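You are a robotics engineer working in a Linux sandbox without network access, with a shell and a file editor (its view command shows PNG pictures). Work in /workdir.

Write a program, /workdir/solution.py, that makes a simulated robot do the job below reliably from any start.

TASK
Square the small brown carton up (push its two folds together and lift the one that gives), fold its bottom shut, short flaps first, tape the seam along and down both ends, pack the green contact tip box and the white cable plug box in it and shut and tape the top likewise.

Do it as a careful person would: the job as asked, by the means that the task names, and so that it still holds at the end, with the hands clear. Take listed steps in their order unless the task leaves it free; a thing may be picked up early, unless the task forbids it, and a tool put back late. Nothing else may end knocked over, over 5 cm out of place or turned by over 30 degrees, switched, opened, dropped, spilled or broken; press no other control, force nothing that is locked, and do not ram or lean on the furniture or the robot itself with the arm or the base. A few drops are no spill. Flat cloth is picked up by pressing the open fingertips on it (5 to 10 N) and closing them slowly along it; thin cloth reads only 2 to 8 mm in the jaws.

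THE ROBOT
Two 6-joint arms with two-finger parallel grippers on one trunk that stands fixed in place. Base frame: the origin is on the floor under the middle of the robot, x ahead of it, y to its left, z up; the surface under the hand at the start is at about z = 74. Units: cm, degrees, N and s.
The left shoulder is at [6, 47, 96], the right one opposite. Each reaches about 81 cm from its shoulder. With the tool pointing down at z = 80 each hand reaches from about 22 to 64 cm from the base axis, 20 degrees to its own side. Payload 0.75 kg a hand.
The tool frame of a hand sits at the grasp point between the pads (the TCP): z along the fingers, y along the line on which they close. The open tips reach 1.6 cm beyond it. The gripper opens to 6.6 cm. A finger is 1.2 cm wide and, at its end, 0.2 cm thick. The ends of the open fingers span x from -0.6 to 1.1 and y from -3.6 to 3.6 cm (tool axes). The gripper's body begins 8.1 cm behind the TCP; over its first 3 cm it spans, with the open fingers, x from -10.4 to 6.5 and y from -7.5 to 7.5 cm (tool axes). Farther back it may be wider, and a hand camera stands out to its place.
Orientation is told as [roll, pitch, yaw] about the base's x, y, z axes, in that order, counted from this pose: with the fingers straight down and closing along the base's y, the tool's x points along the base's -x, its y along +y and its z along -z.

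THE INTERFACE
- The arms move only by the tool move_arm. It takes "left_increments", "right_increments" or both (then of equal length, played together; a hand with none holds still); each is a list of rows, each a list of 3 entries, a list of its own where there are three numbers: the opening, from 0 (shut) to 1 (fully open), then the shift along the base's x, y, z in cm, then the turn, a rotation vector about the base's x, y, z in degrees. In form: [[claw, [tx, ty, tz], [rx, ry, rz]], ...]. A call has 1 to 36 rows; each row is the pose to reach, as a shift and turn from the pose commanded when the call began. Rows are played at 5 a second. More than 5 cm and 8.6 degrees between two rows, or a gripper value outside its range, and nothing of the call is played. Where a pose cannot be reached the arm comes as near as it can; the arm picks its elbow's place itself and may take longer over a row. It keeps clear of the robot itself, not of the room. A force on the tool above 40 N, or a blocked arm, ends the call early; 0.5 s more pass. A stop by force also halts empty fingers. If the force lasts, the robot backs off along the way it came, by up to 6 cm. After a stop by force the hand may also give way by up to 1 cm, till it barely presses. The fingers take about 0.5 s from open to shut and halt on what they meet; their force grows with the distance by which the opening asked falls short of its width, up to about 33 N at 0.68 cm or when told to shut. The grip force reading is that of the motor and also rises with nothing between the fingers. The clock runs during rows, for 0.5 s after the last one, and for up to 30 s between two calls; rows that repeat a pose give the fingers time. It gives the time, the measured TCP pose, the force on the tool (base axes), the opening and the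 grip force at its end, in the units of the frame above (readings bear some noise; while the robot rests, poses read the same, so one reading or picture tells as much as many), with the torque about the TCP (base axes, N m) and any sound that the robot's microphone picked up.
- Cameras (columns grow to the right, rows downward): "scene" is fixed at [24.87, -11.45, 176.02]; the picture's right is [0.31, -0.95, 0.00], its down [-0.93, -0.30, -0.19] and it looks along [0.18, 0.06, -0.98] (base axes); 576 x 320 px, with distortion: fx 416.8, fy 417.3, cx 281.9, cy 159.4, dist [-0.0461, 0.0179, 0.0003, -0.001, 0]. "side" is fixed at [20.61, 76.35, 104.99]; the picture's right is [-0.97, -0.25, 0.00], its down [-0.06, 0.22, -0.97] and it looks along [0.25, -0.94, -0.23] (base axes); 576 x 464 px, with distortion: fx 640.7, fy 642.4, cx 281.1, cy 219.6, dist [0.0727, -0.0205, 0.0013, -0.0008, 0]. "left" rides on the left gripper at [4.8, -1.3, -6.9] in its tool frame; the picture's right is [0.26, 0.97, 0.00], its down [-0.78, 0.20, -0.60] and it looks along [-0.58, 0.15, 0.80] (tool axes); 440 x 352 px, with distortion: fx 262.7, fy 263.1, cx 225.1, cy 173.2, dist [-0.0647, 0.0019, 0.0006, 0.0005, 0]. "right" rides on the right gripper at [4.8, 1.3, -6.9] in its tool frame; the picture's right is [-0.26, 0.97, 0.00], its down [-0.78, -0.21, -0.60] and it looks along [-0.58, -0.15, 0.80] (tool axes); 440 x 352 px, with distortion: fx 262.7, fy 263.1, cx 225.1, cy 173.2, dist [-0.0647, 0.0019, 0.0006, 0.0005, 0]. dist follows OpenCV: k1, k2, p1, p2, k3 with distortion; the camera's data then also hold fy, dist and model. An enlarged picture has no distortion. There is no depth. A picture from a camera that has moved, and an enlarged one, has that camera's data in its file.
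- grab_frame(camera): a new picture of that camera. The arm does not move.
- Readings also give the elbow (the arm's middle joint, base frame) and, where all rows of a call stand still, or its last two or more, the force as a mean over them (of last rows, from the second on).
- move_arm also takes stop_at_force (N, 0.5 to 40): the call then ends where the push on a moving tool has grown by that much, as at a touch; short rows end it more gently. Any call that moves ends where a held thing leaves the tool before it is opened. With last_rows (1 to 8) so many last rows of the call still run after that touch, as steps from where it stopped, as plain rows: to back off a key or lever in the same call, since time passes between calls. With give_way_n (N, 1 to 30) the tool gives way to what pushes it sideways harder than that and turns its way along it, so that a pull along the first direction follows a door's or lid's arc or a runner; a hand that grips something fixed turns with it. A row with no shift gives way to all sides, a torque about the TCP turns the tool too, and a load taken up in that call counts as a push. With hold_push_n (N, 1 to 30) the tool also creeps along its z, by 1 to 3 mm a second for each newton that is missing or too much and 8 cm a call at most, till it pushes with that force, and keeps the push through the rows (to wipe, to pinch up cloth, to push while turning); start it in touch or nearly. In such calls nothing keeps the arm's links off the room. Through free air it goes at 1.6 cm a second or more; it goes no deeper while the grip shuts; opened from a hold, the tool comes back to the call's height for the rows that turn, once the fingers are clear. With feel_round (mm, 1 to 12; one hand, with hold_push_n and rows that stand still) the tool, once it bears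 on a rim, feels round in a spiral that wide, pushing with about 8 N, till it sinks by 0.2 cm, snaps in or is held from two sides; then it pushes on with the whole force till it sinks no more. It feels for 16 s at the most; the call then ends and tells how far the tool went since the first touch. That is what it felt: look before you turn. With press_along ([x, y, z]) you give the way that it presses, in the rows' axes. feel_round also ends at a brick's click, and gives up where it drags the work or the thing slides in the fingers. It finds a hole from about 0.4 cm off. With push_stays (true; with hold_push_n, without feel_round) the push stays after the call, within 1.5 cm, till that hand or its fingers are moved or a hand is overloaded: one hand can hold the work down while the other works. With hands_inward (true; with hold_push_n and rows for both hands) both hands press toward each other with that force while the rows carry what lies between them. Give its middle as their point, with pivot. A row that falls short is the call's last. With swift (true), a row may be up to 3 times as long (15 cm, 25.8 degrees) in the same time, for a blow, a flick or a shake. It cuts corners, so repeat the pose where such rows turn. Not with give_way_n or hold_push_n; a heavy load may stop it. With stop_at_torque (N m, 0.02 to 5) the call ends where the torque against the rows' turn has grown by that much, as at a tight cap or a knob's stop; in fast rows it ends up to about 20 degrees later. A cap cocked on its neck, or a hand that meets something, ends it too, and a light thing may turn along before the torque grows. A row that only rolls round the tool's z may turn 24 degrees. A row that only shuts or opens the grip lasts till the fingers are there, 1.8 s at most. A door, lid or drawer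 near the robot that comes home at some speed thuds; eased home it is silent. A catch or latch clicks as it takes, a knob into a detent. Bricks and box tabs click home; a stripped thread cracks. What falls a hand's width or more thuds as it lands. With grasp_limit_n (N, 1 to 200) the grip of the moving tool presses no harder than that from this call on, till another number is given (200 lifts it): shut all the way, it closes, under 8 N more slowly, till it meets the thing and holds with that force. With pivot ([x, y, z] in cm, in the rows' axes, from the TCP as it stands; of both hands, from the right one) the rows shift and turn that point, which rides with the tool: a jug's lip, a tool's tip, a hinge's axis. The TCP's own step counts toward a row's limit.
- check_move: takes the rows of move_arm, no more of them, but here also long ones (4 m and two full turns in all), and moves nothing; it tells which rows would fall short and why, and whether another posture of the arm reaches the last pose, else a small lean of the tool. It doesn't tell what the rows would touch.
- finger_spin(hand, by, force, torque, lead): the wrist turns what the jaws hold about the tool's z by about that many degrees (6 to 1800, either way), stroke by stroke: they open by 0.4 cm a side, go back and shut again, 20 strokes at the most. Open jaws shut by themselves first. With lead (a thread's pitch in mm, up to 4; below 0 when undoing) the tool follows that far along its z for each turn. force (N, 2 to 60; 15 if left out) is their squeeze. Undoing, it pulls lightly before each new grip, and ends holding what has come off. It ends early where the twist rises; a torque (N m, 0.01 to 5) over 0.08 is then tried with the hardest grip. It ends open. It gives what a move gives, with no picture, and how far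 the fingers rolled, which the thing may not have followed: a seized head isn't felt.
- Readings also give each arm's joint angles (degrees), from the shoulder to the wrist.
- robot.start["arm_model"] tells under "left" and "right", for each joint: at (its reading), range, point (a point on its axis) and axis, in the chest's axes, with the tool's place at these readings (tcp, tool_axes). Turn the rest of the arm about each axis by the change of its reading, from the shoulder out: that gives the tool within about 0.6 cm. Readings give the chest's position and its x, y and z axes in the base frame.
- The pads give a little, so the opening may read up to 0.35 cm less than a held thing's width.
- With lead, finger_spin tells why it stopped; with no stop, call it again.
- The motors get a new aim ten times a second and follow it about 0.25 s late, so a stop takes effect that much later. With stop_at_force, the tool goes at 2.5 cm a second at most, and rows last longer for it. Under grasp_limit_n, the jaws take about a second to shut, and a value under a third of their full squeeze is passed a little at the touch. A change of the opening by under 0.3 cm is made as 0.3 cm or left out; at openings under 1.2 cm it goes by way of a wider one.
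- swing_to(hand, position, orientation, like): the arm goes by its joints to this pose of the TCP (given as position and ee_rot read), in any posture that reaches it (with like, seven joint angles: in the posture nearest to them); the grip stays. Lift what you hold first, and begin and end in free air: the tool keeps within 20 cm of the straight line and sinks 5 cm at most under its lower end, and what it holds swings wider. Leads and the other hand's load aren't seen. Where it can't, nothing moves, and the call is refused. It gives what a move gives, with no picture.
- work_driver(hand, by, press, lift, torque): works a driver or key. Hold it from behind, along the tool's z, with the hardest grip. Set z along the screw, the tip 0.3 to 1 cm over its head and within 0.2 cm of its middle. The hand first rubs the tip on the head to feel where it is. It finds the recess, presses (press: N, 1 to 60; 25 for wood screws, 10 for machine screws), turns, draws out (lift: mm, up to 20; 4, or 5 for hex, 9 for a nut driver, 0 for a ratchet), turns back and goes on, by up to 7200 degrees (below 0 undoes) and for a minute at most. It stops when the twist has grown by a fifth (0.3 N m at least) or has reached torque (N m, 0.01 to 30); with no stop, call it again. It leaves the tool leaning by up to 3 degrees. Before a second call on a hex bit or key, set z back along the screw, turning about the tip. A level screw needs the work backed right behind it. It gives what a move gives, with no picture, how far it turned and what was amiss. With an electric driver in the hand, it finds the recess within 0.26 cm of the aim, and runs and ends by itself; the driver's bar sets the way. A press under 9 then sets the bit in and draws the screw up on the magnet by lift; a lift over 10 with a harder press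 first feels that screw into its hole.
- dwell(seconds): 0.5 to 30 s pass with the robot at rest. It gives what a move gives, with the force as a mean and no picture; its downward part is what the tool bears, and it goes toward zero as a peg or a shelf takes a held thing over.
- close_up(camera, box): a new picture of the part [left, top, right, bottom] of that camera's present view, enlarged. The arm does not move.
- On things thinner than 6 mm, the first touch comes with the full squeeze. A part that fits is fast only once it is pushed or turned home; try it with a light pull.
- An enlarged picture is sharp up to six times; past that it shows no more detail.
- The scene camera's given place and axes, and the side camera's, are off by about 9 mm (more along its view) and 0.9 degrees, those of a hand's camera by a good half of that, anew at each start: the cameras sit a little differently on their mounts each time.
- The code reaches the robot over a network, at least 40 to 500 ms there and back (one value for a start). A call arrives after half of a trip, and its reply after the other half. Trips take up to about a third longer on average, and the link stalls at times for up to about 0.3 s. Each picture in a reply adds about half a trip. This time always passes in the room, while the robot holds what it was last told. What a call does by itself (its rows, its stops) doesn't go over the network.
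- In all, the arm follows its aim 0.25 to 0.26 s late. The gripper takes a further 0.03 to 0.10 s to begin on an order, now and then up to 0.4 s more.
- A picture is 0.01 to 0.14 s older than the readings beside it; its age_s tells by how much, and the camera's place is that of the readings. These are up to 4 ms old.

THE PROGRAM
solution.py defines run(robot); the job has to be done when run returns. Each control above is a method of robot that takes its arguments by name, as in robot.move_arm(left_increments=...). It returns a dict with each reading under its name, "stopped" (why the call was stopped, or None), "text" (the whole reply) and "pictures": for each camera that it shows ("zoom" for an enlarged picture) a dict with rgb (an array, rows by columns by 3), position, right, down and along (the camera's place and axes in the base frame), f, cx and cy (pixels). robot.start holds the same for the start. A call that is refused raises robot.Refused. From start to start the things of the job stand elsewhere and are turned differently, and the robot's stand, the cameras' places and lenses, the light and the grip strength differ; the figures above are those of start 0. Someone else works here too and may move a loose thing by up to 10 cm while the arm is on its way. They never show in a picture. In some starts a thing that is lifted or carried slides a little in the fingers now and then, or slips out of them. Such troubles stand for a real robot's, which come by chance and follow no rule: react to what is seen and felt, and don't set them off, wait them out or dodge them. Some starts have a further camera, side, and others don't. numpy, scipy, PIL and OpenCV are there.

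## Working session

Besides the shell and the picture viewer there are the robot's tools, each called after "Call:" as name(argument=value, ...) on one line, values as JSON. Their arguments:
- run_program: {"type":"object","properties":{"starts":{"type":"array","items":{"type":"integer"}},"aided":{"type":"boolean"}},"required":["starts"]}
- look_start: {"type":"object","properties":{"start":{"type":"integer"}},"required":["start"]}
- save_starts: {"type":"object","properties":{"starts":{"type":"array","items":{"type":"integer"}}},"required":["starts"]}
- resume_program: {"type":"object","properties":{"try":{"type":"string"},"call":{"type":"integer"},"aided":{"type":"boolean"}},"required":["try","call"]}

Start 0 reads:
clock: 0.0
left_position: [37.51, 18.46, 99.96]
left_ee_rot: [0.5, 0.6, 0.0]
left_ft_force: [-0.4, -0.3, -0.6]
left_moment: [-0.01, 0.01, 0.01]
left_grip_width: 6.61
left_finger_force: 0.0
left_joint angles: [42.1, 14.0, 0.0, 83.1, 0.1, 83.7, 42.1]
left_elbow: [15.7, 38.31, 123.7]
right_position: [26.21, -12.44, 108.0]
right_ee_rot: [-0.5, 0.3, 0.1]
right_ft_force: [-0.3, 0.3, -1.1]
right_moment: [-0.02, -0.02, 0.0]
right_grip_width: 6.61
right_finger_force: 0.1
right_joint angles: [59.7, 8.7, 0.0, 75.1, 0.0, 96.8, 59.6]
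right_elbow: [11.28, -38.0, 124.8]
chest position: [0.0, 0.0, 96.01]
chest axes: [[1.0, 0.0, 0.0], [0.0, 1.0, 0.0], [0.0, 0.0, 1.0]]
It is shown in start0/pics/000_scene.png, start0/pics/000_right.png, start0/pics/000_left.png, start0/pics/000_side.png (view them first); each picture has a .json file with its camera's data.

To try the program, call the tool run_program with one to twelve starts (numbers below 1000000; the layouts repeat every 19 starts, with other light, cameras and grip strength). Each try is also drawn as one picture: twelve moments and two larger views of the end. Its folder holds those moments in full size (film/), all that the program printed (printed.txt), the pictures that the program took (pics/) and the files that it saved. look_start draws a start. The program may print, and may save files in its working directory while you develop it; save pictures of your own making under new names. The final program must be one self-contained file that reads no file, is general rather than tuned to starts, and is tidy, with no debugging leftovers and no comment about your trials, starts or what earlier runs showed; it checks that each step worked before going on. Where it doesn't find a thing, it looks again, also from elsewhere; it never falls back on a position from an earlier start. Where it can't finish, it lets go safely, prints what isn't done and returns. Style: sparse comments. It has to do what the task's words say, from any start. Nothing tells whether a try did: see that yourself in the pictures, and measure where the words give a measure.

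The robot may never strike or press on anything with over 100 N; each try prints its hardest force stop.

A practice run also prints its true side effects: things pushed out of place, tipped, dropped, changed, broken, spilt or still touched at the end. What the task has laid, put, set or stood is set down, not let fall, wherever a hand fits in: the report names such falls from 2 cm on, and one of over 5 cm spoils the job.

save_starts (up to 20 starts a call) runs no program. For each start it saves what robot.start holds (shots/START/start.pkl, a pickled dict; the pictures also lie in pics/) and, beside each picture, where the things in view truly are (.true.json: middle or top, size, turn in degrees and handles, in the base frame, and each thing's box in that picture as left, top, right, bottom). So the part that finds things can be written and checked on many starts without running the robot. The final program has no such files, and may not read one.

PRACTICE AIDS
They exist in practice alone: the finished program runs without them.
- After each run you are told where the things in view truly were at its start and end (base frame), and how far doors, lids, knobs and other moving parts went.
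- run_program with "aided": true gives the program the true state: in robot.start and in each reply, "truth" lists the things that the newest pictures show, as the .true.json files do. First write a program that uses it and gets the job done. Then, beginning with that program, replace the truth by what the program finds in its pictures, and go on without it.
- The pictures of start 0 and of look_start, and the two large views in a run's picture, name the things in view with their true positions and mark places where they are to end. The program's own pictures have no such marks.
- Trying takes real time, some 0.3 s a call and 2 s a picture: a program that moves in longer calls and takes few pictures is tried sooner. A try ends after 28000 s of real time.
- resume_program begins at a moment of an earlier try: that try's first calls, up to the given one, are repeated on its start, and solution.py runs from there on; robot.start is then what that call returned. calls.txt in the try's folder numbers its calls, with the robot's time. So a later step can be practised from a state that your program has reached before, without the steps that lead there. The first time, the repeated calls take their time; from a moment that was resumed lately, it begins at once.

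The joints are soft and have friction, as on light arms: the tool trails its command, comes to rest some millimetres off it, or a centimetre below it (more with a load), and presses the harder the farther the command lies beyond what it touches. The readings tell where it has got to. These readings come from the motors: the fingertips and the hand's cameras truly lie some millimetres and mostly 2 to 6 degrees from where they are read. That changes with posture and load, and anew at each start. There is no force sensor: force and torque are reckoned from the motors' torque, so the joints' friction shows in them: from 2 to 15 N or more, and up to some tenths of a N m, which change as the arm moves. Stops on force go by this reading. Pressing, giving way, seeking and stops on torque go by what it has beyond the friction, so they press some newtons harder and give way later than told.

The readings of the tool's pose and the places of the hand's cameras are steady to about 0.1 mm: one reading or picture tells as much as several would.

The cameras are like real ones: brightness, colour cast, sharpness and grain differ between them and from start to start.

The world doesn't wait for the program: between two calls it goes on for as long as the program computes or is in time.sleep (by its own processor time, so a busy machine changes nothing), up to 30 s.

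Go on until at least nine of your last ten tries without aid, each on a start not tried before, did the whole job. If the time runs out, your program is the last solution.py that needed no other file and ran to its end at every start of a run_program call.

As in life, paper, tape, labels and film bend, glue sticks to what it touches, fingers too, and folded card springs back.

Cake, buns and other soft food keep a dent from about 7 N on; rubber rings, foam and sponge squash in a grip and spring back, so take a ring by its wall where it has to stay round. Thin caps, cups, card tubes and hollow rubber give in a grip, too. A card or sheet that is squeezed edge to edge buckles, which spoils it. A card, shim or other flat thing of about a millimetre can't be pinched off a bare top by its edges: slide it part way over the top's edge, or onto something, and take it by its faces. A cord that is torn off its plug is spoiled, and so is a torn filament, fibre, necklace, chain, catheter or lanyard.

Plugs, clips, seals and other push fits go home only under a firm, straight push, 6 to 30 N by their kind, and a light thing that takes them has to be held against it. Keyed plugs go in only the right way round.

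```bash
cd /workdir; ls -laR . | head -60; for f in start0/pics/*.json; do echo $f; cat $f; echo; done; nproc; free -g; python3 -V
```

```text
.:
total 16
drwxr-xr-x  4 agent agent 4096 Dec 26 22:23 .
drwxr-xr-x 22 root  root  4096 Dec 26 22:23 ..
drwxr-xr-x  2 agent agent 4096 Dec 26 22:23 pics
drwxr-xr-x  3 agent agent 4096 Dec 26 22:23 start0

./pics:
total 8
drwxr-xr-x 2 agent agent 4096 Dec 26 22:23 .
drwxr-xr-x 4 agent agent 4096 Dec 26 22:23 ..

./start0:
total 12
drwxr-xr-x 3 agent agent 4096 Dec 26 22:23 .
drwxr-xr-x 4 agent agent 4096 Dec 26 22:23 ..
drwxr-xr-x 2 agent agent 4096 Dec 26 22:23 pics

./start0/pics:
total 1192
drwxr-xr-x 2 agent agent   4096 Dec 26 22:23 .
drwxr-xr-x 3 agent agent   4096 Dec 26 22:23 ..
-rw-r--r-- 1 agent agent    268 Jan  1  1970 000_left.json
-rw-r--r-- 1 agent agent 257556 Jan  1  1970 000_left.png
-rw-r--r-- 1 agent agent    276 Jan  1  1970 000_right.json
-rw-r--r-- 1 agent agent 227607 Jan  1  1970 000_right.png
-rw-r--r-- 1 agent agent    273 Jan  1  1970 000_scene.json
-rw-r--r-- 1 agent agent 289119 Jan  1  1970 000_scene.png
-rw-r--r-- 1 agent agent    276 Jan  1  1970 000_side.json
-rw-r--r-- 1 agent agent 416281 Jan  1  1970 000_side.png
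start0/pics/000_left.json
{"position": [32.75, 17.2, 106.98], "right": [-0.2555, 0.9667, 0.011], "down": [0.7822, 0.2, 0.5901], "along": [0.5683, 0.1593, -0.8072], "f": 262.7, "cx": 225.1, "cy": 173.2, "fy": 263.1, "dist": [-0.0647, 0.0019, 0.0006, 0.0005, 0], "model": "radial", "age_s": 0.04}
start0/pics/000_right.json
{"position": [21.46, -11.09, 114.94], "right": [0.2545, 0.967, -0.0107], "down": [0.7787, -0.1985, 0.5952], "along": [0.5735, -0.1598, -0.8035], "f": 262.7, "cx": 225.1, "cy": 173.2, "fy": 263.1, "dist": [-0.0647, 0.0019, 0.0006, 0.0005, 0], "model": "radial", "age_s": 0.031}
start0/pics/000_scene.json
{"position": [24.87, -11.45, 176.02], "right": [0.3061, -0.952, 0.0], "down": [-0.9344, -0.3004, -0.1912], "along": [0.182, 0.0585, -0.9815], "f": 416.8, "cx": 281.9, "cy": 159.4, "fy": 417.3, "dist": [-0.0461, 0.0179, 0.0003, -0.001, 0], "model": "radial", "age_s": 0.048}
start0/pics/000_side.json
{"position": [20.61, 76.35, 104.99], "right": [-0.9673, -0.2537, 0.0], "down": [-0.0573, 0.2184, -0.9742], "along": [0.2472, -0.9423, -0.2258], "f": 640.7, "cx": 281.1, "cy": 219.6, "fy": 642.4, "dist": [0.0727, -0.0205, 0.0013, -0.0008, 0], "model": "radial", "age_s": 0.025}
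2
               total        used        free      shared  buff/cache   available
Mem:               3           0           3           0           0           3
Swap:              0           0           0
Python 3.13.15
```

View /workdir/start0/pics/000_scene.png

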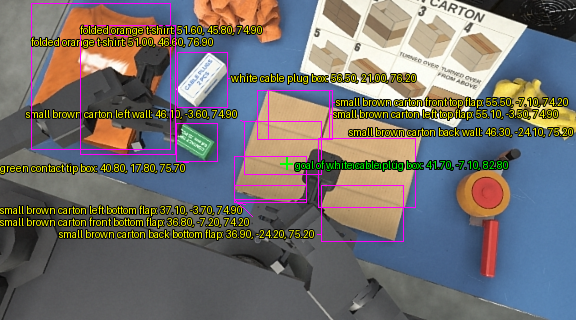

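View /workdir/start0/pics/000_side.png

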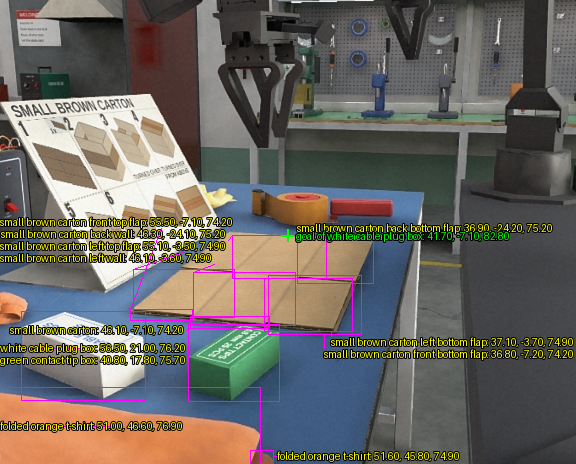

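View /workdir/start0/pics/000_left.png

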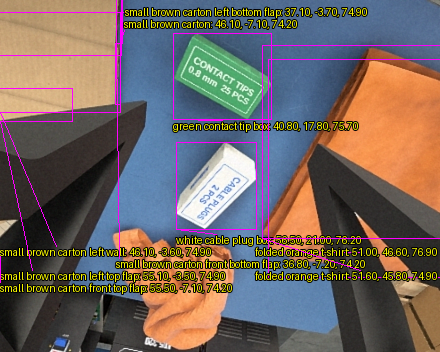

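View /workdir/start0/pics/000_right.png

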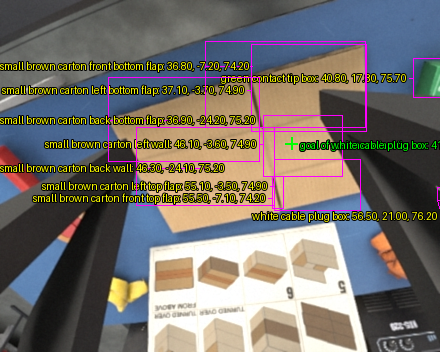

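Call:
save_starts(starts=[0,1,2,3,4,5,6,7,8,9,10,11,12,13,14,15,16,17,18])

```text
shots/0: start.pkl, pics/000_scene.true.json, pics/000_right.true.json, pics/000_left.true.json, pics/000_side.true.json
shots/1: start.pkl, pics/000_scene.true.json, pics/000_right.true.json, pics/000_left.true.json, pics/000_side.true.json
shots/2: start.pkl, pics/000_scene.true.json, pics/000_right.true.json, pics/000_left.true.json, pics/000_side.true.json
shots/3: start.pkl, pics/000_scene.true.json, pics/000_right.true.json, pics/000_left.true.json, pics/000_side.true.json
shots/4: start.pkl, pics/000_scene.true.json, pics/000_right.true.json, pics/000_left.true.json, pics/000_side.true.json
shots/5: start.pkl, pics/000_scene.true.json, pics/000_right.true.json, pics/000_left.true.json, pics/000_side.true.json
shots/6: start.pkl, pics/000_scene.true.json, pics/000_right.true.json, pics/000_left.true.json, pics/000_side.true.json
shots/7: start.pkl, pics/000_scene.true.json, pics/000_right.true.json, pics/000_left.true.json, pics/000_side.true.json
shots/8: start.pkl, pics/000_scene.true.json, pics/000_right.true.json, pics/000_left.true.json, pics/000_side.true.json
shots/9: start.pkl, pics/000_scene.true.json, pics/000_right.true.json, pics/000_left.true.json, pics/000_side.true.json
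shots/10: start.pkl, pics/000_scene.true.json, pics/000_right.true.json, pics/000_left.true.json, pics/000_side.true.json
shots/11: start.pkl, pics/000_scene.true.json, pics/000_right.true.json, pics/000_left.true.json, pics/000_side.true.json
shots/12: start.pkl, pics/000_scene.true.json, pics/000_right.true.json, pics/000_left.true.json, pics/000_side.true.json
shots/13: start.pkl, pics/000_scene.true.json, pics/000_right.true.json, pics/000_left.true.json, pics/000_side.true.json
shots/14: start.pkl, pics/000_scene.true.json, pics/000_right.true.json, pics/000_left.true.json, pics/000_side.true.json
shots/15: start.pkl, pics/000_scene.true.json, pics/000_right.true.json, pics/000_left.true.json, pics/000_side.true.json
shots/16: start.pkl, pics/000_scene.true.json, pics/000_right.true.json, pics/000_left.true.json, pics/000_side.true.json
shots/17: start.pkl, pics/000_scene.true.json, pics/000_right.true.json, pics/000_left.true.json, pics/000_side.true.json
shots/18: start.pkl, pics/000_scene.true.json, pics/000_right.true.json, pics/000_left.true.json, pics/000_side.true.json
```

```bash
cd /workdir; ls -R shots/0; python3 -c "
import json
d=json.load(open('shots/0/pics/000_scene.true.json'))
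print(json.dumps(d,indent=0)[:100])
for t in (d if isinstance(d,list) else d.items()): print(t)
"; python3 -c "
import pickle
s=pickle.load(open('shots/0/start.pkl','rb'))
for k,v in s.items():
    if k=='pictures':
        for c,p in v.items(): print(c,{a:(b.shape if a=='rgb' else b) for a,b in p.items()})
    else: print(k,':',v)
"; pip list 2>/dev/null
```

```text
shots/0:
pics
start.pkl

shots/0/pics:
000_left.json
000_left.png
000_left.true.json
000_right.json
000_right.png
000_right.true.json
000_scene.json
000_scene.png
000_scene.true.json
000_side.json
000_side.png
000_side.true.json
{
"time_s": 0.0,
"things": [
{
"name": "small brown carton",
"centre": [
46.1,
-7.1,
74.2
],
"size":
('time_s', 0.0)
('things', [{'name': 'small brown carton', 'centre': [46.1, -7.1, 74.2], 'size': [24.0, 10.1, 0.4], 'yaw': -90.0, 'tilt': 0, 'foot_top_z': [74.0, 74.3]}, {'name': 'green contact tip box', 'centre': [40.8, 17.8, 75.7], 'size': [10.0, 5.0, 3.5], 'yaw': 77.0, 'tilt': 0, 'foot_top_z': [74.0, 77.5], 'box': [176, 123, 217, 161]}, {'name': 'small brown carton inside', 'top': [41.7, -7.1, 82.8], 'size': [22.8, 15.8], 'yaw': -90.0}, {'name': 'white cable plug box', 'centre': [56.5, 21.0, 76.2], 'size': [12.5, 5.5, 4.5], 'yaw': -20.0, 'tilt': 0, 'foot_top_z': [74.0, 78.5], 'box': [177, 52, 227, 107]}, {'name': 'small brown carton left bottom flap', 'centre': [37.1, -3.7, 74.9], 'handles': [[33.7, -6.4, 75.0]], 'moves': 'turns', 'axis': [0.01, -1.0, 0.03], 'pivot': [41.4, -3.6, 74.9], 'now': 0.0, 'shut_open': [90.0, 0.0], 'box': [234, 156, 306, 202]}, {'name': 'small brown carton left wall', 'centre': [46.1, -3.6, 74.9], 'moves': 'turns', 'axis': [-1.0, -0.01, 0.0], 'pivot': [46.2, -12.1, 75.0], 'now': 2.0, 'shut_open': [90.0, 0.0], 'box': [244, 121, 321, 174]}, {'name': 'small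 brown carton front bottom flap', 'centre': [36.8, -7.2, 74.2], 'handles': [[33.3, -3.3, 74.2]], 'moves': 'turns', 'axis': [-0.01, 1.0, 0.0], 'pivot': [41.1, -7.2, 74.2], 'now': 0.0, 'shut_open': [90.0, 0.0], 'box': [234, 185, 306, 199]}, {'name': 'small brown carton back bottom flap', 'centre': [36.9, -24.2, 75.2], 'handles': [[33.4, -28.1, 75.2]], 'moves': 'turns', 'axis': [0.01, -1.0, 0.0], 'pivot': [41.2, -24.1, 75.2], 'now': 0.0, 'shut_open': [90.0, 0.0], 'box': [321, 185, 403, 241]}, {'name': 'small brown carton left top flap', 'centre': [55.1, -3.5, 74.9], 'handles': [[58.6, -3.5, 74.9]], 'moves': 'turns', 'axis': [-0.01, 1.0, -0.03], 'pivot': [50.8, -3.6, 74.9], 'now': 0.0, 'shut_open': [90.0, 0.0], 'box': [257, 90, 329, 139]}, {'name': 'folded orange t-shirt', 'centre': [51.0, 46.6, 76.9], 'size': [28.6, 37.2, 2.0], 'yaw': -89.0, 'tilt': 0, 'foot_top_z': [76.0, 77.9], 'box': [31, 3, 170, 149]}, {'name': 'folded orange t-shirt', 'centre': [51.6, 45.8, 74.9], 'size': [28.6, 37.2, 2.0], 'yaw': -91.0, 'tilt': 0, 'foot_top_z': [73.6, 76.2], 'box': [80, 25, 175, 154]}, {'name': 'small brown carton back wall', 'centre': [46.3, -24.1, 75.2], 'moves': 'turns', 'axis': [-1.0, -0.01, 0.0], 'pivot': [46.3, -36.1, 75.0], 'now': 178.0, 'shut_open': [90.0, 0.0], 'box': [318, 138, 415, 207]}, {'name': 'small brown carton front top flap', 'centre': [55.5, -7.1, 74.2], 'handles': [[59.0, -7.0, 74.2]], 'moves': 'turns', 'axis': [0.01, -1.0, 0.0], 'pivot': [51.2, -7.1, 74.2], 'now': 0.0, 'shut_open': [90.0, 0.0], 'box': [268, 90, 332, 139]}])
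stopped : None
text : clock: 0.0
left_position: [37.51, 18.46, 99.96]
left_ee_rot: [0.5, 0.6, 0.0]
left_ft_force: [-0.4, -0.3, -0.6]
left_moment: [-0.01, 0.01, 0.01]
left_grip_width: 6.61
left_finger_force: 0.0
left_joint angles: [42.1, 14.0, 0.0, 83.1, 0.1, 83.7, 42.1]
left_elbow: [15.7, 38.31, 123.7]
right_position: [26.21, -12.44, 108.0]
right_ee_rot: [-0.5, 0.3, 0.1]
right_ft_force: [-0.3, 0.3, -1.1]
right_moment: [-0.02, -0.02, 0.0]
right_grip_width: 6.61
right_finger_force: 0.1
right_joint angles: [59.7, 8.7, 0.0, 75.1, 0.0, 96.8, 59.6]
right_elbow: [11.28, -38.0, 124.8]
chest position: [0.0, 0.0, 96.01]
chest axes: [[1.0, 0.0, 0.0], [0.0, 1.0, 0.0], [0.0, 0.0, 1.0]]
clock : 0.0
left_position : [37.51, 18.46, 99.96]
left_ee_rot : [0.5, 0.6, 0.0]
left_ft_force : [-0.4, -0.3, -0.6]
left_moment : [-0.01, 0.01, 0.01]
left_grip_width : 6.61
left_finger_force : 0.0
left_joint angles : [42.1, 14.0, 0.0, 83.1, 0.1, 83.7, 42.1]
left_elbow : [15.7, 38.31, 123.7]
right_position : [26.21, -12.44, 108.0]
right_ee_rot : [-0.5, 0.3, 0.1]
right_ft_force : [-0.3, 0.3, -1.1]
right_moment : [-0.02, -0.02, 0.0]
right_grip_width : 6.61
right_finger_force : 0.1
right_joint angles : [59.7, 8.7, 0.0, 75.1, 0.0, 96.8, 59.6]
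right_elbow : [11.28, -38.0, 124.8]
chest position : [0.0, 0.0, 96.01]
chest axes : [[1.0, 0.0, 0.0], [0.0, 1.0, 0.0], [0.0, 0.0, 1.0]]
scene {'position': array([ 24.87, -11.45, 176.02]), 'right': array([ 0.3061, -0.952 ,  0.    ]), 'down': array([-0.9344, -0.3004, -0.1912]), 'along': array([ 0.182 ,  0.0585, -0.9815]), 'f': 416.8, 'cx': 281.9, 'cy': 159.4, 'fy': 417.3, 'dist': array([-0.0461,  0.0179,  0.0003, -0.001 ,  0.    ]), 'model': 'radial', 'age_s': 0.048, 'rgb': (320, 576, 3)}
right {'position': array([ 21.46, -11.09, 114.94]), 'right': array([ 0.2545,  0.967 , -0.0107]), 'down': array([ 0.7787, -0.1985,  0.5952]), 'along': array([ 0.5735, -0.1598, -0.8035]), 'f': 262.7, 'cx': 225.1, 'cy': 173.2, 'fy': 263.1, 'dist': array([-0.0647,  0.0019,  0.0006,  0.0005,  0.    ]), 'model': 'radial', 'age_s': 0.031, 'rgb': (352, 440, 3)}
left {'position': array([ 32.75,  17.2 , 106.98]), 'right': array([-0.2555,  0.9667,  0.011 ]), 'down': array([0.7822, 0.2   , 0.5901]), 'along': array([ 0.5683,  0.1593, -0.8072]), 'f': 262.7, 'cx': 225.1, 'cy': 173.2, 'fy': 263.1, 'dist': array([-0.0647,  0.0019,  0.0006,  0.0005,  0.    ]), 'model': 'radial', 'age_s': 0.04, 'rgb': (352, 440, 3)}
side {'position': array([ 20.61,  76.35, 104.99]), 'right': array([-0.9673, -0.2537,  0.    ]), 'down': array([-0.0573,  0.2184, -0.9742]), 'along': array([ 0.2472, -0.9423, -0.2258]), 'f': 640.7, 'cx': 281.1, 'cy': 219.6, 'fy': 642.4, 'dist': array([ 0.0727, -0.0205,  0.0013, -0.0008,  0.    ]), 'model': 'radial', 'age_s': 0.025, 'rgb': (464, 576, 3)}
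arm_model : {'left': {'at': [42.13, 13.99, 0.0, 83.15, 0.06, 83.71, 42.06], 'range': [[-175.0, 175.0], [-104.0, 70.0], [0.0, 0.0], [2.0, 178.0], [-175.0, 175.0], [-105.0, 126.0], [-175.0, 175.0]], 'point': [[6.0, 47.0, -4.8], [6.0, 47.0, 0.0], [6.0, 47.0, 0.0], [15.66, 38.26, 27.67], [30.38, 24.95, 25.19], [37.74, 18.29, 23.95], [37.62, 18.38, 13.47]], 'axis': [[0.0, 0.0, -1.0], [0.6708, 0.7416, 0.0], [0.0, 0.0, 0.0], [0.6708, 0.7416, 0.0], [-0.7359, 0.6657, 0.1242], [0.6707, 0.7417, -0.001], [0.0116, -0.0091, 0.9999]], 'slides': [False, False, False, False, False, False, False], 'tcp': [37.51, 18.47, 3.97], 'tool_axes': [[-0.9999, 0.0003, 0.0108], [0.0004, 1.0, 0.0091], [-0.0108, 0.0091, -0.9999]]}, 'right': {'at': [59.71, 8.7, 0.0, 75.15, -0.01, 96.77, 59.57], 'range': [[-175.0, 175.0], [-104.0, 70.0], [0.0, 0.0], [2.0, 178.0], [-175.0, 175.0], [-105.0, 126.0], [-175.0, 175.0]], 'point': [[6.0, -47.0, -4.81], [6.0, -47.0, 0.0], [6.0, -47.0, 0.0], [11.26, -38.0, 28.75], [21.29, -20.83, 30.9], [26.3, -12.24, 31.97], [26.24, -12.34, 21.5]], 'axis': [[0.0, 0.0, 1.0], [-0.8635, 0.5043, 0.0], [0.0, 0.0, 0.0], [-0.8635, 0.5043, 0.0], [0.5014, 0.8585, 0.1073], [-0.8635, 0.5044, -0.0002], [-0.0052, -0.0093, -0.9999]], 'slides': [False, False, False, False, False, False, False], 'tcp': [26.2, -12.43, 12.0], 'tool_axes': [[-1.0, -0.0016, 0.0044], [-0.0016, 1.0, -0.0092], [-0.0044, -0.0093, -0.9999]]}}
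```

```bash
cd /workdir; for s in 0 1; do for c in scene side left right; do echo "== $s $c"; python3 -c "
import json
d=json.load(open('shots/$s/pics/000_$c.true.json'))
for t in d['things']: print(t)
print([k for k in d])
" | cut -c1-260 | grep -v t-shirt; done; done | head -80; python3 -c "
import numpy, scipy, cv2, PIL; print(numpy.__version__, scipy.__version__, cv2.__version__, PIL.__version__)
try:
  import matplotlib; print('mpl')
except Exception as e: print(e)
try:
  import mujoco; print('mj')
except Exception as e: print(e)
"
python3 -c "
from PIL import Image
W=Image.new('RGB',(576*3,320*4))
for i in range(12):
    W.paste(Image.open(f'shots/{i}/pics/000_scene.png'),((i%3)*576,(i//3)*320))
W.save('m1.png')
W=Image.new('RGB',(576*3,320*3))
for i in range(12,19):
    W.paste(Image.open(f'shots/{i}/pics/000_scene.png'),(((i-12)%3)*576,((i-12)//3)*320))
W.save('m2.png')
"
```

```text
== 0 scene
{'name': 'small brown carton', 'centre': [46.1, -7.1, 74.2], 'size': [24.0, 10.1, 0.4], 'yaw': -90.0, 'tilt': 0, 'foot_top_z': [74.0, 74.3]}
{'name': 'green contact tip box', 'centre': [40.8, 17.8, 75.7], 'size': [10.0, 5.0, 3.5], 'yaw': 77.0, 'tilt': 0, 'foot_top_z': [74.0, 77.5], 'box': [176, 123, 217, 161]}
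{'name': 'small brown carton inside', 'top': [41.7, -7.1, 82.8], 'size': [22.8, 15.8], 'yaw': -90.0}
{'name': 'white cable plug box', 'centre': [56.5, 21.0, 76.2], 'size': [12.5, 5.5, 4.5], 'yaw': -20.0, 'tilt': 0, 'foot_top_z': [74.0, 78.5], 'box': [177, 52, 227, 107]}
{'name': 'small brown carton left bottom flap', 'centre': [37.1, -3.7, 74.9], 'handles': [[33.7, -6.4, 75.0]], 'moves': 'turns', 'axis': [0.01, -1.0, 0.03], 'pivot': [41.4, -3.6, 74.9], 'now': 0.0, 'shut_open': [90.0, 0.0], 'box': [234, 156, 306, 202]}
{'name': 'small brown carton left wall', 'centre': [46.1, -3.6, 74.9], 'moves': 'turns', 'axis': [-1.0, -0.01, 0.0], 'pivot': [46.2, -12.1, 75.0], 'now': 2.0, 'shut_open': [90.0, 0.0], 'box': [244, 121, 321, 174]}
{'name': 'small brown carton front bottom flap', 'centre': [36.8, -7.2, 74.2], 'handles': [[33.3, -3.3, 74.2]], 'moves': 'turns', 'axis': [-0.01, 1.0, 0.0], 'pivot': [41.1, -7.2, 74.2], 'now': 0.0, 'shut_open': [90.0, 0.0], 'box': [234, 185, 306, 199]}
{'name': 'small brown carton back bottom flap', 'centre': [36.9, -24.2, 75.2], 'handles': [[33.4, -28.1, 75.2]], 'moves': 'turns', 'axis': [0.01, -1.0, 0.0], 'pivot': [41.2, -24.1, 75.2], 'now': 0.0, 'shut_open': [90.0, 0.0], 'box': [321, 185, 403, 241]}
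{'name': 'small brown carton left top flap', 'centre': [55.1, -3.5, 74.9], 'handles': [[58.6, -3.5, 74.9]], 'moves': 'turns', 'axis': [-0.01, 1.0, -0.03], 'pivot': [50.8, -3.6, 74.9], 'now': 0.0, 'shut_open': [90.0, 0.0], 'box': [257, 90, 329, 139]}
{'name': 'small brown carton back wall', 'centre': [46.3, -24.1, 75.2], 'moves': 'turns', 'axis': [-1.0, -0.01, 0.0], 'pivot': [46.3, -36.1, 75.0], 'now': 178.0, 'shut_open': [90.0, 0.0], 'box': [318, 138, 415, 207]}
{'name': 'small brown carton front top flap', 'centre': [55.5, -7.1, 74.2], 'handles': [[59.0, -7.0, 74.2]], 'moves': 'turns', 'axis': [0.01, -1.0, 0.0], 'pivot': [51.2, -7.1, 74.2], 'now': 0.0, 'shut_open': [90.0, 0.0], 'box': [268, 90, 332, 139]}
['time_s', 'things']
== 0 side
{'name': 'small brown carton', 'centre': [46.1, -7.1, 74.2], 'size': [24.0, 10.1, 0.4], 'yaw': -90.0, 'tilt': 0, 'foot_top_z': [74.0, 74.3], 'box': [190, 316, 269, 328]}
{'name': 'green contact tip box', 'centre': [40.8, 17.8, 75.7], 'size': [10.0, 5.0, 3.5], 'yaw': 77.0, 'tilt': 0, 'foot_top_z': [74.0, 77.5], 'box': [188, 324, 279, 401]}
{'name': 'small brown carton inside', 'top': [41.7, -7.1, 82.8], 'size': [22.8, 15.8], 'yaw': -90.0}
{'name': 'white cable plug box', 'centre': [56.5, 21.0, 76.2], 'size': [12.5, 5.5, 4.5], 'yaw': -20.0, 'tilt': 0, 'foot_top_z': [74.0, 78.5], 'box': [21, 311, 145, 400]}
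{'name': 'small brown carton left bottom flap', 'centre': [37.1, -3.7, 74.9], 'handles': [[33.7, -6.4, 75.0]], 'moves': 'turns', 'axis': [0.01, -1.0, 0.03], 'pivot': [41.4, -3.6, 74.9], 'now': 0.0, 'shut_open': [90.0, 0.0], 'box': [264, 278, 352, 331]}
{'name': 'small brown carton left wall', 'centre': [46.1, -3.6, 74.9], 'moves': 'turns', 'axis': [-1.0, -0.01, 0.0], 'pivot': [46.2, -12.1, 75.0], 'now': 2.0, 'shut_open': [90.0, 0.0], 'box': [193, 272, 295, 325]}
{'name': 'small brown carton front bottom flap', 'centre': [36.8, -7.2, 74.2], 'handles': [[33.3, -3.3, 74.2]], 'moves': 'turns', 'axis': [-0.01, 1.0, 0.0], 'pivot': [41.1, -7.2, 74.2], 'now': 0.0, 'shut_open': [90.0, 0.0], 'box': [268, 275, 361, 334]}
{'name': 'small brown carton back bottom flap', 'centre': [36.9, -24.2, 75.2], 'handles': [[33.4, -28.1, 75.2]], 'moves': 'turns', 'axis': [0.01, -1.0, 0.0], 'pivot': [41.2, -24.1, 75.2], 'now': 0.0, 'shut_open': [90.0, 0.0], 'box': [297, 238, 373, 283]}
{'name': 'small brown carton left top flap', 'centre': [55.1, -3.5, 74.9], 'handles': [[58.6, -3.5, 74.9]], 'moves': 'turns', 'axis': [-0.01, 1.0, -0.03], 'pivot': [50.8, -3.6, 74.9], 'now': 0.0, 'shut_open': [90.0, 0.0], 'box': [133, 269, 234, 317]}
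{'name': 'small brown carton back wall', 'centre': [46.3, -24.1, 75.2], 'moves': 'turns', 'axis': [-1.0, -0.01, 0.0], 'pivot': [46.3, -36.1, 75.0], 'now': 178.0, 'shut_open': [90.0, 0.0], 'box': [232, 235, 326, 278]}
{'name': 'small brown carton front top flap', 'centre': [55.5, -7.1, 74.2], 'handles': [[59.0, -7.0, 74.2]], 'moves': 'turns', 'axis': [0.01, -1.0, 0.0], 'pivot': [51.2, -7.1, 74.2], 'now': 0.0, 'shut_open': [90.0, 0.0], 'box': [130, 309, 192, 320]}
['time_s', 'things']
== 0 left
{'name': 'small brown carton', 'centre': [46.1, -7.1, 74.2], 'size': [24.0, 10.1, 0.4], 'yaw': -90.0, 'tilt': 0, 'foot_top_z': [74.0, 74.3], 'box': [115, 43, 120, 104]}
{'name': 'green contact tip box', 'centre': [40.8, 17.8, 75.7], 'size': [10.0, 5.0, 3.5], 'yaw': 77.0, 'tilt': 0, 'foot_top_z': [74.0, 77.5], 'box': [173, 33, 271, 119]}
{'name': 'small brown carton inside', 'top': [41.7, -7.1, 82.8], 'size': [22.8, 15.8], 'yaw': -90.0}
{'name': 'white cable plug box', 'centre': [56.5, 21.0, 76.2], 'size': [12.5, 5.5, 4.5], 'yaw': -20.0, 'tilt': 0, 'foot_top_z': [74.0, 78.5], 'box': [176, 142, 256, 229]}
{'name': 'small brown carton left bottom flap', 'centre': [37.1, -3.7, 74.9], 'handles': [[33.7, -6.4, 75.0]], 'moves': 'turns', 'axis': [0.01, -1.0, 0.03], 'pivot': [41.4, -3.6, 74.9], 'now': 0.0, 'shut_open': [90.0, 0.0], 'box': [-5, -15, 121, 55]}
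{'name': 'small brown carton left wall', 'centre': [46.1, -3.6, 74.9], 'moves': 'turns', 'axis': [-1.0, -0.01, 0.0], 'pivot': [46.2, -12.1, 75.0], 'now': 2.0, 'shut_open': [90.0, 0.0], 'box': [-8, 12, 120, 112]}
{'name': 'small brown carton front bottom flap', 'centre': [36.8, -7.2, 74.2], 'handles': [[33.3, -3.3, 74.2]], 'moves': 'turns', 'axis': [-0.01, 1.0, 0.0], 'pivot': [41.1, -7.2, 74.2], 'now': 0.0, 'shut_open': [90.0, 0.0], 'box': [116, -15, 122, 43]}
{'name': 'small brown carton back bottom flap', 'centre': [36.9, -24.2, 75.2], 'handles': [[33.4, -28.1, 75.2]], 'moves': 'turns', 'axis': [0.01, -1.0, 0.0], 'pivot': [41.2, -24.1, 75.2], 'now': 0.0, 'shut_open': [90.0, 0.0]}
{'name': 'small brown carton left top flap', 'centre': [55.1, -3.5, 74.9], 'handles': [[58.6, -3.5, 74.9]], 'moves': 'turns', 'axis': [-0.01, 1.0, -0.03], 'pivot': [50.8, -3.6, 74.9], 'now': 0.0, 'shut_open': [90.0, 0.0], 'box': [-8, 88, 72, 121]}
{'name': 'small brown carton back wall', 'centre': [46.3, -24.1, 75.2], 'moves': 'turns', 'axis': [-1.0, -0.01, 0.0], 'pivot': [46.3, -36.1, 75.0], 'now': 178.0, 'shut_open': [90.0, 0.0]}
{'name': 'small brown carton front top flap', 'centre': [55.5, -7.1, 74.2], 'handles': [[59.0, -7.0, 74.2]], 'moves': 'turns', 'axis': [0.01, -1.0, 0.0], 'pivot': [51.2, -7.1, 74.2], 'now': 0.0, 'shut_open': [90.0, 0.0], 'box': [-8, 101, -3, 121]}
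['time_s', 'things']
== 0 right
{'name': 'small brown carton', 'centre': [46.1, -7.1, 74.2], 'size': [24.0, 10.1, 0.4], 'yaw': -90.0, 'tilt': 0, 'foot_top_z': [74.0, 74.3]}
{'name': 'green contact tip box', 'centre': [40.8, 17.8, 75.7], 'size': [10.0, 5.0, 3.5], 'yaw': 77.0, 'tilt': 0, 'foot_top_z': [74.0, 77.5], 'box': [413, 58, 458, 97]}
{'name': 'small brown carton inside', 'top': [41.7, -7.1, 82.8], 'size': [22.8, 15.8], 'yaw': -90.0}
{'name': 'white cable plug box', 'centre': [56.5, 21.0, 76.2], 'size': [12.5, 5.5, 4.5], 'yaw': -20.0, 'tilt': 0, 'foot_top_z': [74.0, 78.5], 'box': [437, 187, 457, 200]}
{'name': 'small brown carton left bottom flap', 'centre': [37.1, -3.7, 74.9], 'handles': [[33.7, -6.4, 75.0]], 'moves': 'turns', 'axis': [0.01, -1.0, 0.03], 'pivot': [41.4, -3.6, 74.9], 'now': 0.0, 'shut_open': [90.0, 0.0], 'box': [251, 44, 366, 131]}
{'name': 'small brown carton left wall', 'centre': [46.1, -3.6, 74.9], 'moves': 'turns', 'axis': [-1.0, -0.01, 0.0], 'pivot': [46.2, -12.1, 75.0], 'now': 2.0, 'shut_open': [90.0, 0.0], 'box': [263, 115, 342, 176]}
{'name': 'small brown carton front bottom flap', 'centre': [36.8, -7.2, 74.2], 'handles': [[33.3, -3.3, 74.2]], 'moves': 'turns', 'axis': [-0.01, 1.0, 0.0], 'pivot': [41.1, -7.2, 74.2], 'now': 0.0, 'shut_open': [90.0, 0.0], 'box': [205, 41, 365, 127]}
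{'name': 'small brown carton back bottom flap', 'centre': [36.9, -24.2, 75.2], 'handles': [[33.4, -28.1, 75.2]], 'moves': 'turns', 'axis': [0.01, -1.0, 0.0], 'pivot': [41.2, -24.1, 75.2], 'now': 0.0, 'shut_open': [90.0, 0.0], 'box': [108, 77, 259, 161]}
{'name': 'small brown carton left top flap', 'centre': [55.1, -3.5, 74.9], 'handles': [[58.6, -3.5, 74.9]], 'moves': 'turns', 'axis': [-0.01, 1.0, -0.03], 'pivot': [50.8, -3.6, 74.9], 'now': 0.0, 'shut_open': [90.0, 0.0], 'box': [274, 159, 360, 210]}
{'name': 'small brown carton back wall', 'centre': [46.3, -24.1, 75.2], 'moves': 'turns', 'axis': [-1.0, -0.01, 0.0], 'pivot': [46.3, -36.1, 75.0], 'now': 178.0, 'shut_open': [90.0, 0.0], 'box': [136, 127, 274, 205]}
{'name': 'small brown carton front top flap', 'centre': [55.5, -7.1, 74.2], 'handles': [[59.0, -7.0, 74.2]], 'moves': 'turns', 'axis': [0.01, -1.0, 0.0], 'pivot': [51.2, -7.1, 74.2], 'now': 0.0, 'shut_open': [90.0, 0.0], 'box': [272, 176, 283, 208]}
['time_s', 'things']
== 1 scene
{'name': 'green contact tip box', 'centre': [46.7, 13.8, 75.7], 'size': [10.0, 5.0, 3.5], 'yaw': 57.0, 'tilt': 0, 'foot_top_z': [74.0, 77.5], 'box': [227, 233, 267, 269]}
{'name': 'small brown carton inside', 'top': [44.1, -10.1, 82.8], 'size': [22.8, 15.8], 'yaw': -72.0}
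{'name': 'white cable plug box', 'centre': [58.4, 14.1, 76.2], 'size': [12.5, 5.5, 4.5], 'yaw': 93.0, 'tilt': 0, 'foot_top_z': [74.0, 78.5], 'box': [191, 209, 230, 259]}
{'name': 'small brown carton front bottom flap', 'centre': [39.4, -11.6, 74.2], 'handles': [[34.9, -9.0, 74.2]], 'moves': 'turns', 'axis': [-0.3, 0.95, 0.0], 'pivot': [43.5, -10.3, 74.2], 'now': 0.0, 'shut_open': [90.0, 0.0], 'box': [289, 171, 324, 228]}
{'name': 'small brown carton left bottom flap', 'centre': [38.7, -8.2, 74.9], 'handles': [[36.2, -11.8, 75.0]], 'moves': 'turns', 'axis': [0.3, -0.95, 0.03], 'pivot': [42.8, -6.8, 74.9], 'now': 0.0, 'shut_open': [90.0, 0.0], 'box': [287, 172, 322, 228]}
{'name': 'small brown carton back bottom flap', 'centre': [44.5, -27.8, 75.2], 'handles': [[42.4, -32.6, 75.2]], 'moves': 'turns', 'axis': [0.3, -0.95, 0.0], 'pivot': [48.7, -26.5, 75.2], 'now': 0.0, 'shut_open': [90.0, 0.0], 'box': [296, 108, 330, 175]}
{'name': 'small brown carton left wall', 'centre': [47.3, -5.4, 74.9], 'moves': 'turns', 'axis': [-0.95, -0.3, 0.0], 'pivot': [49.9, -13.5, 75.0], 'now': 2.0, 'shut_open': [90.0, 0.0], 'box': [256, 167, 295, 224]}
{'name': 'small brown carton right bottom flap', 'centre': [46.0, -31.0, 74.5], 'handles': [[41.8, -29.5, 74.4]], 'moves': 'turns', 'axis': [-0.3, 0.95, -0.03], 'pivot': [50.1, -29.7, 74.5], 'now': -0.0, 'shut_open': [90.0, 0.0]}
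{'name': 'small brown carton back wall', 'centre': [53.5, -25.0, 75.2], 'moves': 'turns', 'axis': [-0.95, -0.3, 0.0], 'pivot': [57.1, -36.4, 75.0], 'now': 178.0, 'shut_open': [90.0, 0.0], 'box': [263, 102, 305, 172]}
{'name': 'small brown carton right wall', 'centre': [54.6, -28.3, 74.5], 'moves': 'turns', 'axis': [-0.95, -0.3, 0.0], 'pivot': [52.0, -20.2, 74.3], 'now': 2.0, 'shut_open': [90.0, 0.0]}
{'name': 'small brown carton left top flap', 'centre': [55.8, -2.7, 74.9], 'handles': [[59.2, -1.7, 74.9]], 'moves': 'turns', 'axis': [-0.3, 0.95, -0.03], 'pivot': [51.7, -4.0, 74.9], 'now': 0.0, 'shut_open': [90.0, 0.0], 'box': [228, 164, 265, 218]}
{'name': 'small brown carton front top flap', 'centre': [57.3, -5.9, 74.2], 'handles': [[60.6, -4.9, 74.2]], 'moves': 'turns', 'axis': [0.3, -0.95, 0.0], 'pivot': [53.2, -7.2, 74.2], 'now': 0.0, 'shut_open': [90.0, 0.0], 'box': [226, 163, 264, 218]}
{'name': 'small brown carton back top flap', 'centre': [62.4, -22.1, 75.2], 'handles': [[65.7, -21.1, 75.2]], 'moves': 'turns', 'axis': [-0.3, 0.95, 0.0], 'pivot': [58.3, -23.4, 75.2], 'now': 0.0, 'shut_open': [90.0, 0.0], 'box': [237, 100, 276, 166]}
{'name': 'small brown carton right top flap', 'centre': [63.1, -25.6, 74.5], 'handles': [[66.4, -24.5, 74.5]], 'moves': 'turns', 'axis': [0.3, -0.95, 0.03], 'pivot': [59.0, -26.9, 74.5], 'now': -0.0, 'shut_open': [90.0, 0.0]}
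['time_s', 'things']
== 1 side
{'name': 'green contact tip box', 'centre': [46.7, 13.8, 75.7], 'size': [10.0, 5.0, 3.5], 'yaw': 57.0, 'tilt': 0, 'foot_top_z': [74.0, 77.5], 'box': [199, 235, 223, 258]}
{'name': 'small brown carton inside', 'top': [44.1, -10.1, 82.8], 'size': [22.8, 15.8], 'yaw': -72.0}
{'name': 'white cable plug box', 'centre': [58.4, 14.1, 76.2], 'size': [12.5, 5.5, 4.5], 'yaw': 93.0, 'tilt': 0, 'foot_top_z': [74.0, 78.5], 'box': [229, 225, 267, 253]}
{'name': 'small brown carton front bottom flap', 'centre': [39.4, -11.6, 74.2], 'handles': [[34.9, -9.0, 74.2]], 'moves': 'turns', 'axis': [-0.3, 0.95, 0.0], 'pivot': [43.5, -10.3, 74.2], 'now': 0.0, 'shut_open': [90.0, 0.0], 'box': [182, 276, 252, 303]}
{'name': 'small brown carton left bottom flap', 'centre': [38.7, -8.2, 74.9], 'handles': [[36.2, -11.8, 75.0]], 'moves': 'turns', 'axis': [0.3, -0.95, 0.03], 'pivot': [42.8, -6.8, 74.9], 'now': 0.0, 'shut_open': [90.0, 0.0], 'box': [183, 266, 253, 290]}
{'name': 'small brown carton back bottom flap', 'centre': [44.5, -27.8, 75.2], 'handles': [[42.4, -32.6, 75.2]], 'moves': 'turns', 'axis': [0.3, -0.95, 0.0], 'pivot': [48.7, -26.5, 75.2], 'now': 0.0, 'shut_open': [90.0, 0.0], 'box': [228, 280, 330, 320]}
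{'name': 'small brown carton left wall', 'centre': [47.3, -5.4, 74.9], 'moves': 'turns', 'axis': [-0.95, -0.3, 0.0], 'pivot': [49.9, -13.5, 75.0], 'now': 2.0, 'shut_open': [90.0, 0.0], 'box': [208, 258, 279, 281]}
{'name': 'small brown carton right bottom flap', 'centre': [46.0, -31.0, 74.5], 'handles': [[41.8, -29.5, 74.4]], 'moves': 'turns', 'axis': [-0.3, 0.95, -0.03], 'pivot': [50.1, -29.7, 74.5], 'now': -0.0, 'shut_open': [90.0, 0.0], 'box': [251, 301, 331, 321]}
{'name': 'small brown carton back wall', 'centre': [53.5, -25.0, 75.2], 'moves': 'turns', 'axis': [-0.95, -0.3, 0.0], 'pivot': [57.1, -36.4, 75.0], 'now': 178.0, 'shut_open': [90.0, 0.0], 'box': [254, 270, 359, 309]}
{'name': 'small brown carton right wall', 'centre': [54.6, -28.3, 74.5], 'moves': 'turns', 'axis': [-0.95, -0.3, 0.0], 'pivot': [52.0, -20.2, 74.3], 'now': 2.0, 'shut_open': [90.0, 0.0], 'box': [331, 297, 358, 309]}
{'name': 'small brown carton left top flap', 'centre': [55.8, -2.7, 74.9], 'handles': [[59.2, -1.7, 74.9]], 'moves': 'turns', 'axis': [-0.3, 0.95, -0.03], 'pivot': [51.7, -4.0, 74.9], 'now': 0.0, 'shut_open': [90.0, 0.0], 'box': [236, 251, 301, 270]}
2.3.5 1.16.1 4.12.0 12.3.0
No module named 'matplotlib'
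mj
```

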